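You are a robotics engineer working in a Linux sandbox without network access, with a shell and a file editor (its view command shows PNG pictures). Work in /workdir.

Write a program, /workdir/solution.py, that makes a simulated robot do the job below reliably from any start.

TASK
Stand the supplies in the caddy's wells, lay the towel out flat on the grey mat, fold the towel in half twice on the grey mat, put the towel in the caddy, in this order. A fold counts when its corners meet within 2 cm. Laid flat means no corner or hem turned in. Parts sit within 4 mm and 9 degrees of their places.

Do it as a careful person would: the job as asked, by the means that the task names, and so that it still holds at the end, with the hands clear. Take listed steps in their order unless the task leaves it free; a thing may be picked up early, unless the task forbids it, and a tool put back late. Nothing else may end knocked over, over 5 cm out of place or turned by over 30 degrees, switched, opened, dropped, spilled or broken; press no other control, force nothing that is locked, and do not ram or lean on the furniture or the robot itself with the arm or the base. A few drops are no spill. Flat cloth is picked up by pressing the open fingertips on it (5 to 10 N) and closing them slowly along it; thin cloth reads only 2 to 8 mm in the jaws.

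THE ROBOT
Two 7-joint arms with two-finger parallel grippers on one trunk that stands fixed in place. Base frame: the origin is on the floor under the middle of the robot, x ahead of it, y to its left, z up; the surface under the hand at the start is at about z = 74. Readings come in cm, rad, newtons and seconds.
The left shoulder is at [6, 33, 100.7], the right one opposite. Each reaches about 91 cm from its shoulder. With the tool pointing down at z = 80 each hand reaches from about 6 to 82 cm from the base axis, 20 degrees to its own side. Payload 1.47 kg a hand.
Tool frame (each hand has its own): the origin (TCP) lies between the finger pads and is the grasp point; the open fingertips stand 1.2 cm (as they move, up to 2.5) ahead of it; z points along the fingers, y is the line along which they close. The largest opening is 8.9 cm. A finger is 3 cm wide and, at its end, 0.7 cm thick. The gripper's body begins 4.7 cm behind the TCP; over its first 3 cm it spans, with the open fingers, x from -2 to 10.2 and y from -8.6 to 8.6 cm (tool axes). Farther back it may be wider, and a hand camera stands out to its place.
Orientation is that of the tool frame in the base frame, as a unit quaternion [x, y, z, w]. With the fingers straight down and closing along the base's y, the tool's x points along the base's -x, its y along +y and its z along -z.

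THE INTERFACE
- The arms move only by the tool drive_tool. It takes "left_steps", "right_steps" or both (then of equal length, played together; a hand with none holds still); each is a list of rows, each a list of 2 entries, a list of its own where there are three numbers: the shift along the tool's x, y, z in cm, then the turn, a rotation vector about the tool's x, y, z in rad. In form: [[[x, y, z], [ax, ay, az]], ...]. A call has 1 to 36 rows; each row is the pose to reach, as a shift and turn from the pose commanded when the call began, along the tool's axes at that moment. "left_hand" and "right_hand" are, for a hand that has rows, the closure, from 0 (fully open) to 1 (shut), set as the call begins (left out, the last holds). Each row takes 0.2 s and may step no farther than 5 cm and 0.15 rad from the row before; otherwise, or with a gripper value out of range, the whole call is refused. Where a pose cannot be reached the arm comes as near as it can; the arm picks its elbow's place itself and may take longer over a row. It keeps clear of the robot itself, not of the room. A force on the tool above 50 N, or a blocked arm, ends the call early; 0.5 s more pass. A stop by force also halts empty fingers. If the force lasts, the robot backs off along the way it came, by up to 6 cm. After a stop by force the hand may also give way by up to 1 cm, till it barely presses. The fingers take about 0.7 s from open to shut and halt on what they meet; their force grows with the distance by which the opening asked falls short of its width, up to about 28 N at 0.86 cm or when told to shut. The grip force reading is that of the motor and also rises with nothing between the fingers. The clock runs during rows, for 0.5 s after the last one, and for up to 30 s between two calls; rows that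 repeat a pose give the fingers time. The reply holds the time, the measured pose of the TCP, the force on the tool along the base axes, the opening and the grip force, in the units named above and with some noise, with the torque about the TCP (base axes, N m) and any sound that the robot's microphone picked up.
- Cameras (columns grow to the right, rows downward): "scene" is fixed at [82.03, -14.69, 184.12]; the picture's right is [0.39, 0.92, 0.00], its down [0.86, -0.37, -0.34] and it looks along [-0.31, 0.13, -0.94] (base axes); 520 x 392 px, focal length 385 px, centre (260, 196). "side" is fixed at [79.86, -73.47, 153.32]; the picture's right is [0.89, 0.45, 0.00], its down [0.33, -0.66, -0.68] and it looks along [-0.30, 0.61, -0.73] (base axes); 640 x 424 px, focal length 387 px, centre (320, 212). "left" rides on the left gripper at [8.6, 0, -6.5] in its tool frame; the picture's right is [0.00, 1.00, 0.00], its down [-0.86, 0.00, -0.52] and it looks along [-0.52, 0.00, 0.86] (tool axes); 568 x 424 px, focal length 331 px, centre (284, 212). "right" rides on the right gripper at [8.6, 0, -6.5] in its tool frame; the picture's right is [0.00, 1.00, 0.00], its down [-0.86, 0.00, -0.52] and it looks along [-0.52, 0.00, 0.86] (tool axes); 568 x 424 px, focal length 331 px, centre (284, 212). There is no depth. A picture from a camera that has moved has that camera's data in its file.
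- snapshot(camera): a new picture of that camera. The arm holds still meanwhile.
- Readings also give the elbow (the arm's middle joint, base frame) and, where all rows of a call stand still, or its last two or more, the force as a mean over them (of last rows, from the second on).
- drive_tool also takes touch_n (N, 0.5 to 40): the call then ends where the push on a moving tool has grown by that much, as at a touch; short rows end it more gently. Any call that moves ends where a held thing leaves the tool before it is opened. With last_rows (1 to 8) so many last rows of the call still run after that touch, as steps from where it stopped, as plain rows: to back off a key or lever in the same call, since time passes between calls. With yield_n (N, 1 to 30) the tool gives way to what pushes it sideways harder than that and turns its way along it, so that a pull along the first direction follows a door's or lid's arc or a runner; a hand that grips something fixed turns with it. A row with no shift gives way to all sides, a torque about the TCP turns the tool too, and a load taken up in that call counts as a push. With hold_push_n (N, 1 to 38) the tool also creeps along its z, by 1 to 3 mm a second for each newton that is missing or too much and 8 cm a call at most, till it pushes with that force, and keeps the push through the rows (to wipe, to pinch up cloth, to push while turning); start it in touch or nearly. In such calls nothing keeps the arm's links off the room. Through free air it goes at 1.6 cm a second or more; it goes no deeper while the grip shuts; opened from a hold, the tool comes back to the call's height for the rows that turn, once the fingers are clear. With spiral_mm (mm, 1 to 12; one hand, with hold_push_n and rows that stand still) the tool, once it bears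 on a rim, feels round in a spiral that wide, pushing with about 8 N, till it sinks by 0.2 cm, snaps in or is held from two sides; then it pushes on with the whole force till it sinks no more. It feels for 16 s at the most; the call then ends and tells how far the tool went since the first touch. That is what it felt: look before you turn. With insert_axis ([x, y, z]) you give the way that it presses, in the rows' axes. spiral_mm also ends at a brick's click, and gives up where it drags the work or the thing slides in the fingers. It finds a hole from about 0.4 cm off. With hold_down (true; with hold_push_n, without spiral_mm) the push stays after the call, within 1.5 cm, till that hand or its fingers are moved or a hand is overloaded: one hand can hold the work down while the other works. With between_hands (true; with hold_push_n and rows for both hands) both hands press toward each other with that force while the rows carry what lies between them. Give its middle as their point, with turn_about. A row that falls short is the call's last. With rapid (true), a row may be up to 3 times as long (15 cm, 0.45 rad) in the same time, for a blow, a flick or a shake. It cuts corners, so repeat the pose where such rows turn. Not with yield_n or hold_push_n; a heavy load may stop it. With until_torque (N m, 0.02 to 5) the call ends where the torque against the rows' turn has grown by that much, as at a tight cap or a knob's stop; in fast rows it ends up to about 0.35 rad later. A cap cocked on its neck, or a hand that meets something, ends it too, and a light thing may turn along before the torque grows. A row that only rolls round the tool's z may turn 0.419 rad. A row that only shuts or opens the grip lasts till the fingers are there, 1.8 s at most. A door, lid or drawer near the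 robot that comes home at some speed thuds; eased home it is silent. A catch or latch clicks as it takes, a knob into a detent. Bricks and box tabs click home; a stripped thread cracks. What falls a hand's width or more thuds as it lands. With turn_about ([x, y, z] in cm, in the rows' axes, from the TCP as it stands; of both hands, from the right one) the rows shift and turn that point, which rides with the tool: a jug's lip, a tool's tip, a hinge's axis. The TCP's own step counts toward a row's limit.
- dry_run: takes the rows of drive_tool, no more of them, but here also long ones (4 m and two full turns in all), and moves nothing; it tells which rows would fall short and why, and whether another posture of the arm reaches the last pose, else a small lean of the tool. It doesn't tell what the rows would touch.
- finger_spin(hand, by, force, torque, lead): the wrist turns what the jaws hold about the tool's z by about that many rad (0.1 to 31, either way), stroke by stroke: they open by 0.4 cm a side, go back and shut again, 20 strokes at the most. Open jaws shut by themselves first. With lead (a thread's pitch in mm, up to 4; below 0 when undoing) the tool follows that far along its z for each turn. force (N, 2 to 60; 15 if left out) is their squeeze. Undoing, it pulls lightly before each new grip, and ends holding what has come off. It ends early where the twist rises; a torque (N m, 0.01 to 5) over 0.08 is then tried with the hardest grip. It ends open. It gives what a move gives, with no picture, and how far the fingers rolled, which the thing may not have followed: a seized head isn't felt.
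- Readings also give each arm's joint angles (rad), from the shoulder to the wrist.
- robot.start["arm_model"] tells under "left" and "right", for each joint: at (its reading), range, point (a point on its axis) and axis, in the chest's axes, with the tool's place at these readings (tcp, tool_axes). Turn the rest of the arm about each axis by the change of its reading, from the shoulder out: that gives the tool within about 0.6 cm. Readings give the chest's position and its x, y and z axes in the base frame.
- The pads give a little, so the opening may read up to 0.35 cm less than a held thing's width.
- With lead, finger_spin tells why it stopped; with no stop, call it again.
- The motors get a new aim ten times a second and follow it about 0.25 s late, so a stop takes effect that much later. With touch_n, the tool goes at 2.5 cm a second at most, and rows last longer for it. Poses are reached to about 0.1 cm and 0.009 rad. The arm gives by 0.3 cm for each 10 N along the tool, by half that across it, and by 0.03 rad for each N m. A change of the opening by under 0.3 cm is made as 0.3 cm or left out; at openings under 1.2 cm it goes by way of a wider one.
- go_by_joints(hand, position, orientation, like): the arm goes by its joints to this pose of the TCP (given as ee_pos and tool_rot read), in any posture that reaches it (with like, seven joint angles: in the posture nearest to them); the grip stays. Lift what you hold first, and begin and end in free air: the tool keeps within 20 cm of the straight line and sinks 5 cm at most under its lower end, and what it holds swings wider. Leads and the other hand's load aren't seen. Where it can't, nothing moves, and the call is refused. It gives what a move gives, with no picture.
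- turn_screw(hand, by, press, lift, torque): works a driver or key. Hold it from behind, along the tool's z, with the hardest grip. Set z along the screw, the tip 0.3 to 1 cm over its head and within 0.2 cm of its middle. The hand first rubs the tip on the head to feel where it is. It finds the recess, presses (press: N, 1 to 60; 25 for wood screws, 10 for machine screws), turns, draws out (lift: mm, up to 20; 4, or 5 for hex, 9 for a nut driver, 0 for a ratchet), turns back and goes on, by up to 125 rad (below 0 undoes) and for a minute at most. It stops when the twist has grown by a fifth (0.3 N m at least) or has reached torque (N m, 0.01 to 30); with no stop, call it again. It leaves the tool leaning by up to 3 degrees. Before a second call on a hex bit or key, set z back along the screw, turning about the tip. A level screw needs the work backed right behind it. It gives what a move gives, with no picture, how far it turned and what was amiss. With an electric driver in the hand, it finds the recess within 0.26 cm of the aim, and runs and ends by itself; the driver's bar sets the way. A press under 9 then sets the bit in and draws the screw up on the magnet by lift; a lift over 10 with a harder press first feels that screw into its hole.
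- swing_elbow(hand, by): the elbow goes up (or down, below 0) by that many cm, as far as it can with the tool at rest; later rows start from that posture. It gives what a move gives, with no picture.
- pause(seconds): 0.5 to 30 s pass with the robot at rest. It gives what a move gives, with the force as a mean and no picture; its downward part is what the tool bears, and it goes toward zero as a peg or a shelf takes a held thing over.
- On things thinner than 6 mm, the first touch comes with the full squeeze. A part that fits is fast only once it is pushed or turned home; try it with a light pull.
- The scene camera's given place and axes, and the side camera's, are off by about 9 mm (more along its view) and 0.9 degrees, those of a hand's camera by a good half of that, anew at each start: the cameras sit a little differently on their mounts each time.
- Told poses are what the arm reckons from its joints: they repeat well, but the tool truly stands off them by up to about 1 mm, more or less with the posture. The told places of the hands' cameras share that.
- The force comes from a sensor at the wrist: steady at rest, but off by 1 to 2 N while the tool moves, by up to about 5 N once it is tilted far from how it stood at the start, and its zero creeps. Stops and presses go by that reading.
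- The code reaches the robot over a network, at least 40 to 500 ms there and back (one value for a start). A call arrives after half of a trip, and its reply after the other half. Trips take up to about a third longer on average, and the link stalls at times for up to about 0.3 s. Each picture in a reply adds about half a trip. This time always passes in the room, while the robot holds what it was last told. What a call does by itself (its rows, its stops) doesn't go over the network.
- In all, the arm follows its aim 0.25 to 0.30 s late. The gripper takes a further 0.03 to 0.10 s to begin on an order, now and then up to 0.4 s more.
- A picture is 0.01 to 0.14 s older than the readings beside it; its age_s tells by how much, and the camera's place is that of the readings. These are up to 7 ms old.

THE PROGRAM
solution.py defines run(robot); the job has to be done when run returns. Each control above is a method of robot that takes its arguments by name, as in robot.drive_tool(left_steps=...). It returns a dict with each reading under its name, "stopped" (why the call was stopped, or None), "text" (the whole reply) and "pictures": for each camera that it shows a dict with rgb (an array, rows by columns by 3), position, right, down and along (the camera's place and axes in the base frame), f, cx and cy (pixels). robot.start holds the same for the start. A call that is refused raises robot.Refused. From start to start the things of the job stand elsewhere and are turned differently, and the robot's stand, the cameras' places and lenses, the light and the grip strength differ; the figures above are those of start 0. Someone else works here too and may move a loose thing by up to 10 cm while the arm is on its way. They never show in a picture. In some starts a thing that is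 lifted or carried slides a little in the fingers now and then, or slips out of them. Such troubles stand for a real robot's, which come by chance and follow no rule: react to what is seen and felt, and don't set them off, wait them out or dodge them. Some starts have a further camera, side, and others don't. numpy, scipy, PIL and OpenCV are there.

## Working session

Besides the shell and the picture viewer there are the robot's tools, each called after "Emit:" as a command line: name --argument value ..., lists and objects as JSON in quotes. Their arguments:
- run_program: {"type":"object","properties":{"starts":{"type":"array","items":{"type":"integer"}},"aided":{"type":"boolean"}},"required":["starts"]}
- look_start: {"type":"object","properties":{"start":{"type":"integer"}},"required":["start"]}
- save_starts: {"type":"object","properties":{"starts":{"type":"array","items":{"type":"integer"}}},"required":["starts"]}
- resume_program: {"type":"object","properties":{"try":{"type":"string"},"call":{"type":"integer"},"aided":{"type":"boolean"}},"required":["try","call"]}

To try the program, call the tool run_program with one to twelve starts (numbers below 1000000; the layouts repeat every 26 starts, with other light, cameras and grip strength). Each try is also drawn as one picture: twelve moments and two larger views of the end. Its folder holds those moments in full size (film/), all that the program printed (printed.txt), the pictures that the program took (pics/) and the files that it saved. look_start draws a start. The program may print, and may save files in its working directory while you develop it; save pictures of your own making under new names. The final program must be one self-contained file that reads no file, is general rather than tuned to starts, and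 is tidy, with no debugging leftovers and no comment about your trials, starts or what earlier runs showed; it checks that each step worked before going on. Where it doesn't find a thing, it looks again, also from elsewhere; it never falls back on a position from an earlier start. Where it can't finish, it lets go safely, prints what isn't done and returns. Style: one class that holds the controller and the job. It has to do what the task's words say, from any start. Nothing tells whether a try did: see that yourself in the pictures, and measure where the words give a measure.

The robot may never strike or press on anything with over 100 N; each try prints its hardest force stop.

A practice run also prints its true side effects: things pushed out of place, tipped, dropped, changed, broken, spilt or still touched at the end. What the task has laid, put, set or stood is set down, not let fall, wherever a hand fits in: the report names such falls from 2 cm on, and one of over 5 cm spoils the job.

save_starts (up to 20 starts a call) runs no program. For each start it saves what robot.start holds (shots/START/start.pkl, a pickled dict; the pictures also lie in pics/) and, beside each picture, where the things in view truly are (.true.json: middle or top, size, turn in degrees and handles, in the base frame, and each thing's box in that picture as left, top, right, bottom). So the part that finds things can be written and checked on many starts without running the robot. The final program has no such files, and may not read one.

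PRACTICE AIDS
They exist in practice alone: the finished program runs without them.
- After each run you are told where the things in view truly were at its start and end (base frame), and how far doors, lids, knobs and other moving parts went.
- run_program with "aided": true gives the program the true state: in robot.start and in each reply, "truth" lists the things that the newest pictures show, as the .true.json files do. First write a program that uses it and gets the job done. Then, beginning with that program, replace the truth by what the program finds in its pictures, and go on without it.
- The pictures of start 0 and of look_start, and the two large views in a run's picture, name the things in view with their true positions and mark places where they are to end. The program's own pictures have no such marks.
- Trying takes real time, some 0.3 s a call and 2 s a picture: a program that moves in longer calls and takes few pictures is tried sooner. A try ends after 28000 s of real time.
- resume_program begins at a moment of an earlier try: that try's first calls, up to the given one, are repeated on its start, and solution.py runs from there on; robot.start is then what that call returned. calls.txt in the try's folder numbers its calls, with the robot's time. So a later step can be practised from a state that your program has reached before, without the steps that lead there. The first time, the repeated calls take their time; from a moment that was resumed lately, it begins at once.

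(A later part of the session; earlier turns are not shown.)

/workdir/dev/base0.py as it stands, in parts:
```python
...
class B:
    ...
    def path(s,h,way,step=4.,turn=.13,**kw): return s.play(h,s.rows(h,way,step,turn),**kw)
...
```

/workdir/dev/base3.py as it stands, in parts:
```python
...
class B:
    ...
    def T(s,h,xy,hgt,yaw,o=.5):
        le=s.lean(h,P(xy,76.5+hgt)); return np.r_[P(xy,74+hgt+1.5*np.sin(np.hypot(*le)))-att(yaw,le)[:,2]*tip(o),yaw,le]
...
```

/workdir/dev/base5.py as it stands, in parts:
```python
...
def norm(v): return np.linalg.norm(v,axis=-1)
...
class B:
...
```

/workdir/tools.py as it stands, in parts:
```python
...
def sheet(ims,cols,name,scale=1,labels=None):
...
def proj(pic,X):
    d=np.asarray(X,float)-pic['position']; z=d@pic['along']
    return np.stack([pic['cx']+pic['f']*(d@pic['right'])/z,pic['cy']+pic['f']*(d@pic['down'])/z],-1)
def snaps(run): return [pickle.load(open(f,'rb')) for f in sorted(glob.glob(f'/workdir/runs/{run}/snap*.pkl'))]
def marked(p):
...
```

View /workdir/v/a.png

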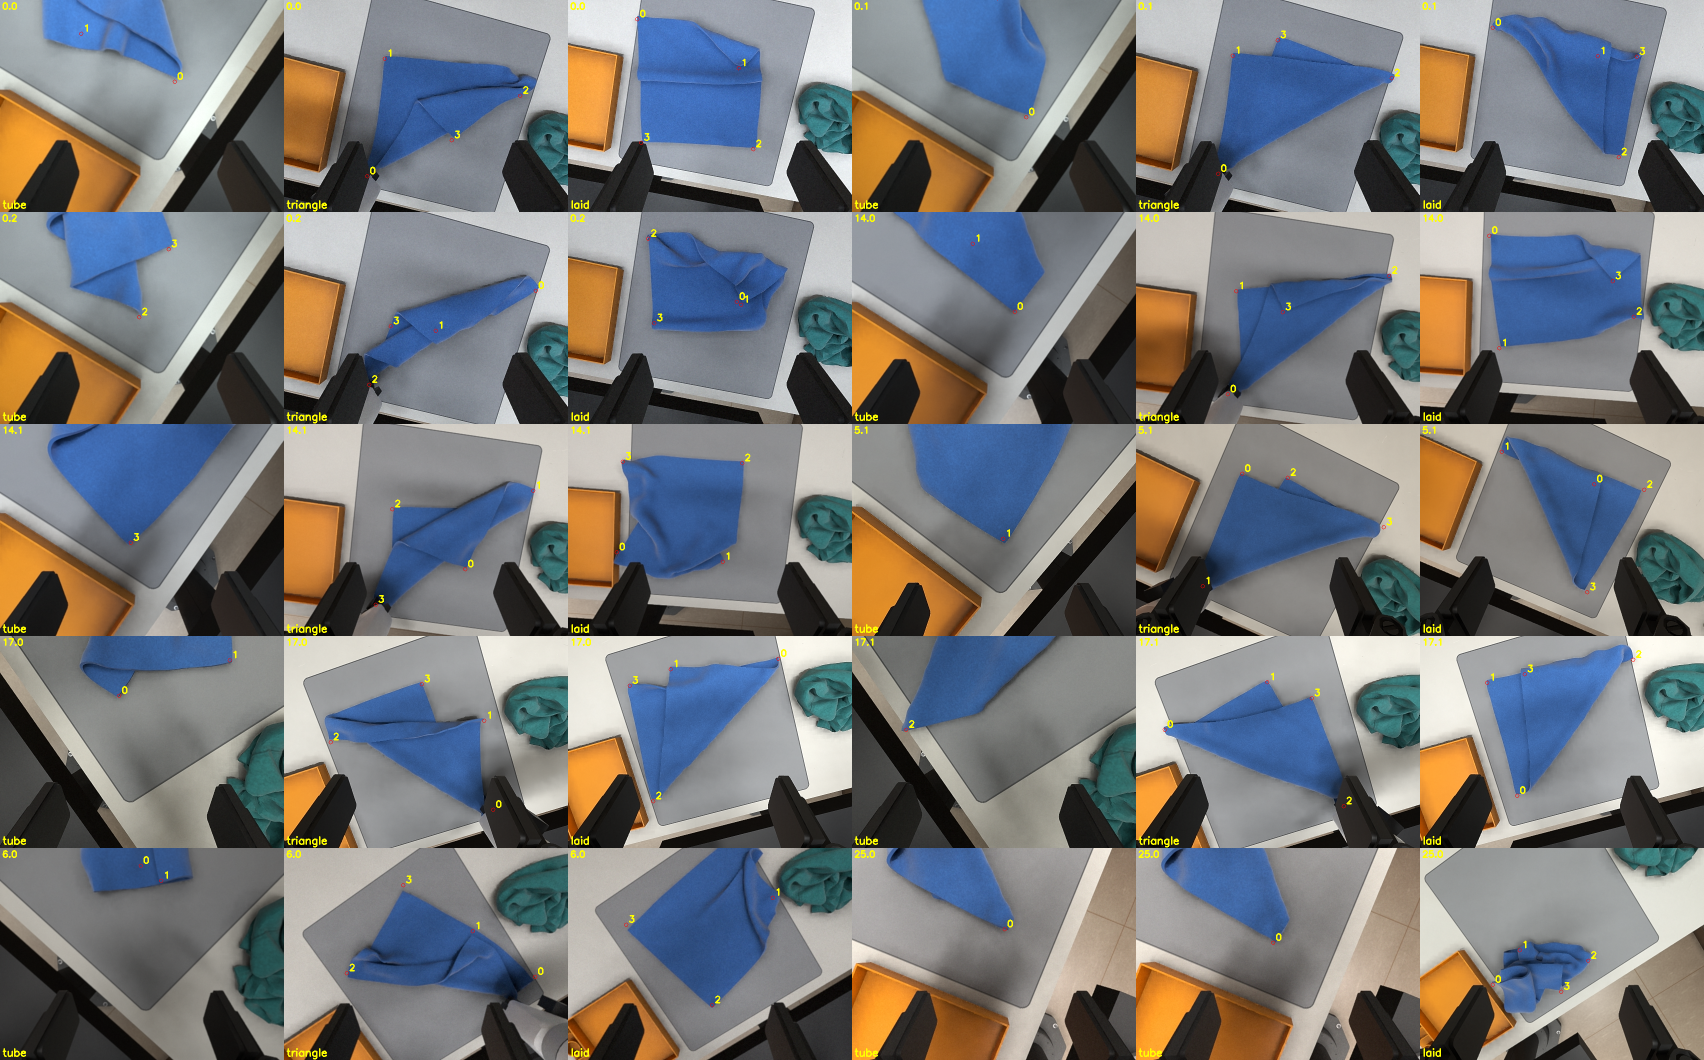

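```bash
cd /workdir; grep -B1 -m3 SHORT runs/012_start4/log.txt | cut -c1-230; grep -n -i -m3 "short\|clear" runs/012_start4/calls.txt | cut -c1-300; grep -A12 "SNAP.*fold1" runs/012_start5/log.txt | tail -3 | cut -c1-200; grep -E "force" runs/012_start5/log.txt runs/012_start6/log.txt | grep -v SHORT | cut -c1-260;  python3 - <<'EOF'
from tools import *
ims=[]
def crop(run,tag,r=110):
    p=[p for p in snaps(run) if p['tag']==tag][-1]; t=p['truth']['towel']; c=proj(p['pic'],(np.array(t['centre'])+np.mean(t['own_corners'],0)*.5)/1.5)
    im=cv2.getRectSubPix(marked(p),(2*r,2*r),tuple(c)); return cv2.resize(im,(420,420),interpolation=cv2.INTER_CUBIC)
for s,t in [(7,'fold2'),(1,'fold2'),(17,'fold2'),(5,'fold2')]: ims.append(crop(f'012_start{s}',t))
for s in (7,9,17,5): ims.append(cv2.resize(marked([p for p in snaps(f'012_start{s}') if p['tag']=='mid2'][0]),(420,314)))
sheet(ims,4,'v/a.png')
EOF
```

```text
move left n=9 t=119.7 [ 29.31 -32.71  86.36   1.86   0.15  -0.25] err [ 2.04  5.07 11.11  0.11] F [ 0.5 -0.3  0.3] open 3.97 [-1.16 -1.    2.    1.42  1.    1.02 -0.53] 
SHORT t: 119.7 | left_ee_pos: [28.96, -32.1, 88.71] | left_tool_rot: [0.794, -0.59, 0.133, 0.057] | left_ft_force: [0.5, -0.3, 0.3] | left_ft_torque: [0.04, 0.07, -0.02] | left_opening: 3.97 | left_grip_force: 0.0 | left_joint ang
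--
move left n=5 t=124.8 [ 28.92 -34.49  82.03   1.83   0.14  -0.21] err [1.34 3.05 5.28 0.08] F [ 0.4 -0.4  0.1] open 0.0 [-1.81 -0.78  3.04  1.36 -0.    0.77 -0.04] 
SHORT t: 124.8 | left_ee_pos: [28.58, -33.98, 84.4] | left_tool_rot: [0.786, -0.605, 0.119, 0.04] | left_ft_force: [0.4, -0.4, 0.1] | left_ft_torque: [0.05, 0.05, -0.01] | left_opening: 0.0 | left_grip_force: 20.4 | left_joint ang
--
move left n=5 t=125.6 [ 28.92 -34.49  82.04   1.83   0.14  -0.21] err [1.06 3.18 6.74 0.08] F [ 0.4 -0.4  0.2] open 5.0 [-1.81 -0.78  3.04  1.36 -0.    0.77 -0.04] 
SHORT t: 125.6 | left_ee_pos: [28.58, -33.98, 84.41] | left_tool_rot: [0.786, -0.605, 0.119, 0.04] | left_ft_force: [0.4, -0.4, 0.2] | left_ft_torque: [0.05, 0.05, -0.01] | left_opening: 5.0 | left_grip_force: 0.1 | left_joint ang
MOVED [ 0.75 -2.  ]
move right n=6 t=341.9 [56.48  2.33 76.56  3.19 -0.   -0.  ] err [ 0.01 -0.01  0.06 -0.  ] F [ 0.4 -0.7  0.5] open 1.12 [ 0.79  0.71 -0.22  1.57  0.19  0.89  0.45] 
hold right o=3.0 t=343.0 [56.46  2.31 76.53] F [ 0.5 -0.3  0.2] open 3.0 
runs/012_start5/log.txt:hold left o=0 t=207.9 [28.33 -3.18 74.33] F [ 0.6 -1.4  2.9] open 0.43 stopped in row 1 (left hand): the force on the tool passed its limit at 50 N (the readings are from after the stop); the commanded pose is now the measured one
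runs/012_start6/log.txt:hold right o=0 t=199.4 [25.34  2.3  74.36] F [0.8 1.4 2.6] open 0.24 stopped in row 1 (right hand): the force on the tool passed its limit at 50 N (the readings are from after the stop); the commanded pose is now the measured one
```

View /workdir/v/a.png

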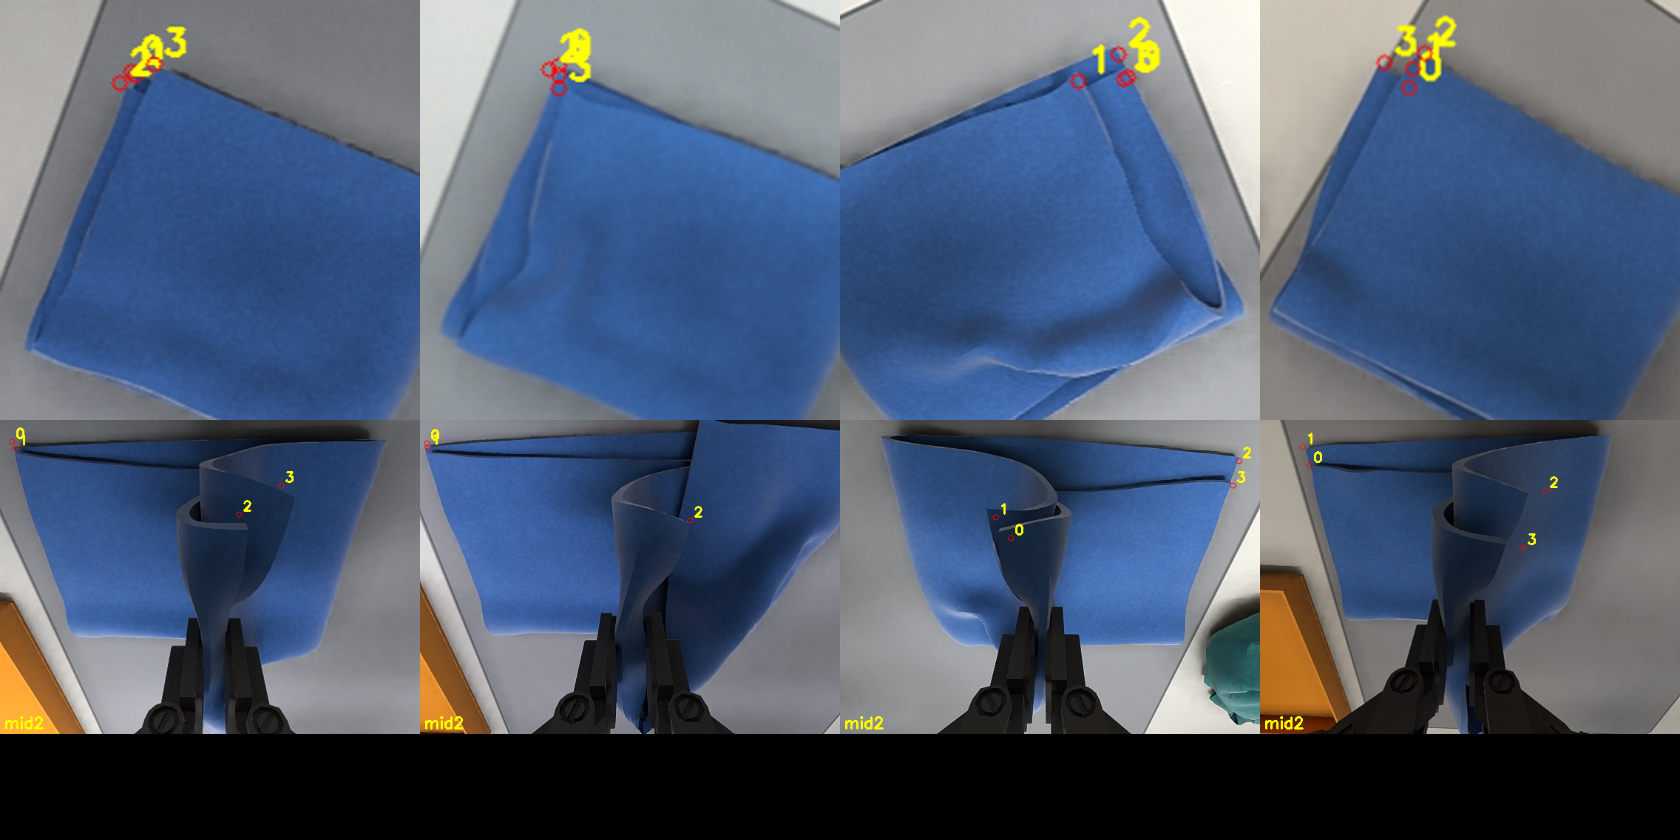

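```bash
cd /workdir; for s in 5 6; do grep -B2 -A1 "passed its limit" runs/012_start$s/log.txt | cut -c1-175; done; grep -h "^hold" runs/012_start{3,7,9,1,14,17}/log.txt | python3 -c "
import sys,re,numpy as np
P={'None':[],'0':[]}
for l in sys.stdin:
    m=re.match(r'hold \w+ o=(\S+) t=\S+ \[(.*?)\] F \[(.*?)\]',l)
    if m.group(1) in P: P[m.group(1)].append([float(m.group(2).split()[2]),float(m.group(3).split()[2])])
for k,v in P.items(): print(k,len(v),np.percentile(v,[0,10,50,90,100],axis=0).T.round(2))
"; grep -c . runs/012_start5/calls.txt; sed -n 96,99p runs/012_start5/calls.txt | cut -c1-250
```

```text
move left n=17 t=205.3 [28.13 -2.84 74.96  0.88  0.08 -0.06] err [ 0.1  -0.04 -0.11  0.  ] F [-0.4 -0.1 -0.3] open 4.0 [ 0.47  0.2   0.53  2.51 -0.36  0.38 -0.95] 
hold left o=None t=207.0 [28.27 -2.96 74.19] F [-1.7  3.9  8.9] open 4.12 
hold left o=0 t=207.9 [28.33 -3.18 74.33] F [ 0.6 -1.4  2.9] open 0.43 stopped in row 1 (left hand): the force on the tool passed its limit at 50 N (the readings are from afte
move left n=2 t=208.9 [28.23 -2.89 76.44  0.88  0.08 -0.06] err [-0.07  0.14 -0.13 -0.  ] F [ 0.  -0.6 -0.4] open 0.43 [ 0.43  0.15  0.57  2.51 -0.28  0.43 -1.02] 
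move right n=17 t=196.9 [25.28  2.04 75.08  5.23  0.09  0.05] err [ 0.06  0.07  0.01 -0.  ] F [-0.1  0.6  0.2] open 3.96 [ 0.1   0.21  0.92  2.56 -0.55  0.42 -0.58] 
hold right o=None t=198.5 [25.32  2.03 74.18] F [-1.3 -3.9 11. ] open 4.05 
hold right o=0 t=199.4 [25.34  2.3  74.36] F [0.8 1.4 2.6] open 0.24 stopped in row 1 (right hand): the force on the tool passed its limit at 50 N (the readings are from after
move right n=2 t=200.4 [25.51  1.99 76.43  5.23  0.08  0.04] err [-0.02 -0.15 -0.14 -0.  ] F [ 0.1  0.7 -0.1] open 0.24 [ 0.03  0.16  1.01  2.56 -0.42  0.45 -0.68] 
None 68 [[74.04 74.12 74.19 74.29 74.76]
 [ 4.7   5.47  7.8  10.18 14.1 ]]
0 68 [[74.21 74.27 74.37 74.63 75.2 ]
 [ 5.9   6.5   7.5   9.39 11.7 ]]
175
96 214.7 s drive_tool
97 215.7 s drive_tool
98 219.3 s drive_tool
99 220.7 s drive_tool
```

```bash
cd /workdir; python3 - <<'EOF'
from tools import *
S=snaps('004_start0'); ims=[]
for i,p in enumerate(S[:9]):
    print(i,p.keys() if i==0 else '',np.round(p['pic']['position'],1),np.round(p['pic']['along'],2),p['pic']['f'],p['pic']['cx'],p['pic']['cy'])
    ims.append(p['pic']['rgb'])
sheet(ims,3,'v/a.png',1,list(range(9)))
EOF
```

```text
0 dict_keys(['pic', 'truth', 'read']) [ 33.4  20.4 101.5] [ 0.52  0.   -0.86] 330.6 284.0 212.0
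1  [25.3 20.4 94.5] [ 0.52  0.   -0.86] 330.6 284.0 212.0
2  [35.4 20.5 94.5] [ 0.52  0.   -0.86] 330.6 284.0 212.0
3  [ 38.3  28.8 101. ] [ 0.08 -0.51 -0.86] 330.6 284.0 212.0
4  [ 38.3  28.9 101.1] [ 0.07 -0.51 -0.86] 330.6 284.0 212.0
5  [ 38.2  28.8 101.2] [ 0.07 -0.51 -0.86] 330.6 284.0 212.0
6  [ 36.4  29.9 101.6] [ 0.51  0.   -0.86] 330.6 284.0 212.0
7  [59.3 28.  96.6] [ 0.52  0.   -0.86] 330.6 284.0 212.0
8  [ 63.5  14.3 102.3] [ 0.52 -0.   -0.85] 330.6 284.0 212.0
```

View /workdir/v/a.png

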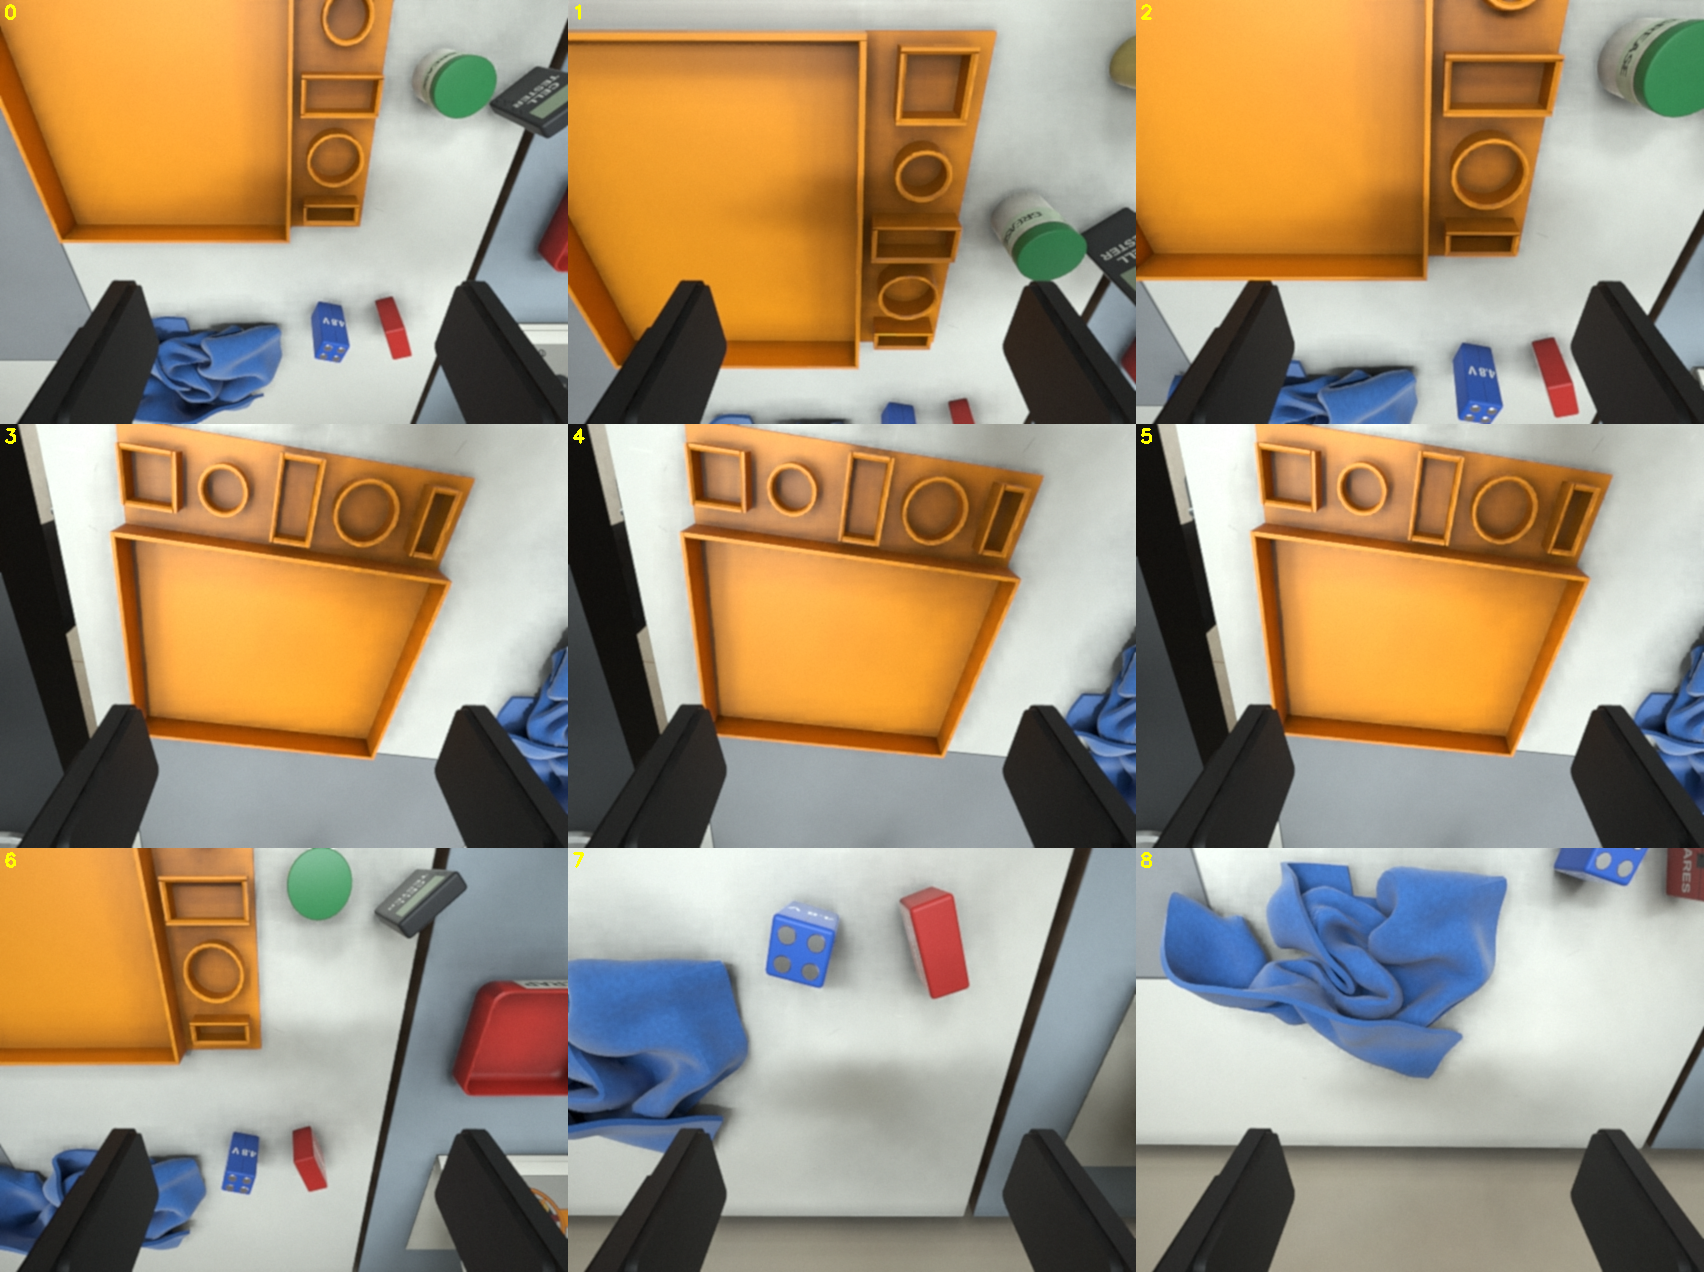

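```bash
cd /workdir; cat > dev/cal.py <<'EOF'
import sys; sys.path.insert(0,'/workdir')
from tools import *
from scipy.spatial.transform import Rotation as Rot
from scipy.optimize import least_squares
np.set_printoptions(precision=3,suppress=True,linewidth=200)
def box(x,y,z): return np.array([[a,b,c] for a in x for b in y for c in z],float)
PARTS=[box((-12.5,12.5),(-13.75,6.85),(0,3)),box((-12.5,12.5),(6.85,13.75),(0,.4))]
def fix(p,d):
    A=np.array([p['right'],p['down'],p['along']]).T; B=A@Rot.from_rotvec(d[3:6]).as_matrix()
    return {**p,'position':p['position']+A@d[:3],'right':B[:,0],'down':B[:,1],'along':B[:,2]}
def sdist(uv,pts):
    h=uv[cv2.convexHull(uv.astype(np.float32),returnPoints=False)[:,0]]; e=np.roll(h,-1,0)-h
    n=np.c_[e[:,1],-e[:,0]]/np.linalg.norm(e,axis=1)[:,None]
    return (pts@n.T-(h*n).sum(1)).max(1)
def omask(p):
    im=cv2.GaussianBlur(p['rgb'].astype(np.float32),(0,0),.8); R,G,B=im.transpose(2,0,1)
    return (((R-B)/(R+B+30)>.25)&(G>.33*R)&(G<.8*R)).astype(np.uint8)
def pts_of(p):
    m=cv2.morphologyEx(omask(p),cv2.MORPH_CLOSE,np.ones((3,3)))
    c=max(cv2.findContours(m,cv2.RETR_EXTERNAL,cv2.CHAIN_APPROX_NONE)[0],key=cv2.contourArea)[:,0].astype(float)
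    return c[(c>1).all(1)&(c<np.array(m.shape[::-1])-2).all(1)]
def place(V,q): return V@Rot.from_euler('z',q[2]).as_matrix().T+[q[0],q[1],74]
def calib(pics,q0,fixq=False):
    PT=[pts_of(p) for p in pics]
    def res(x,s=1):
        q=q0 if fixq else x[7:]
        r=[np.min([sdist(proj(fix(p,x),place(V,q)),c) for V in PARTS],0)-x[6] for p,c in zip(pics,PT)]
        return np.concatenate(r+[x[:3]/.5*2,x[3:6]/.008*2])
    x=np.r_[np.zeros(7),q0]
    for s in (6,2,.7): o=least_squares(res,x,loss='cauchy',f_scale=s,x_scale=[1,1,1,.03,.03,.03,1,1,1,.05]); x=o.x
    return x,np.median(np.abs(o.fun))
if __name__=='__main__':
    S=snaps('004_start0'); pics=[S[i]['pic'] for i in (0,1,2,3,6)]
    for f in (False,True): x,e=calib(pics,np.array([39.5,13.8,0]),f); print(x,e)
    ims=[]
    for i,z in ((3,74.4),(3,75.6),(0,75.6),(1,75.6),(2,75.6)):
        p=fix(S[i]['pic'],x); X,Y=np.meshgrid(np.arange(-13,13,.02),np.arange(6,14.5,.02))
        uv=proj(p,np.stack([X+39.5,Y+13.8,np.full_like(X,z)],-1)).astype(np.float32)
        im=cv2.remap(p['rgb'],uv[...,0],uv[...,1],cv2.INTER_CUBIC)[80:]
        for k in range(0,1300,50): im[:8,k]=0
        ims.append(im)
    sheet(ims[1:],1,'v/a.png')
    pickle.dump(x,open('/tmp/x004.pkl','wb'))
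EOF
time python3 dev/cal.py
```

```text
[-0.395  0.102  0.942 -0.012 -0.002 -0.001 -1.361 39.407 13.714  0.001] 0.4028078781225606
[-0.385  0.36   1.01  -0.003  0.    -0.002 -1.922 39.5   13.8    0.   ] 0.45532140194547965
real	0m1.310s
user	0m1.946s
sys	0m0.160s
```

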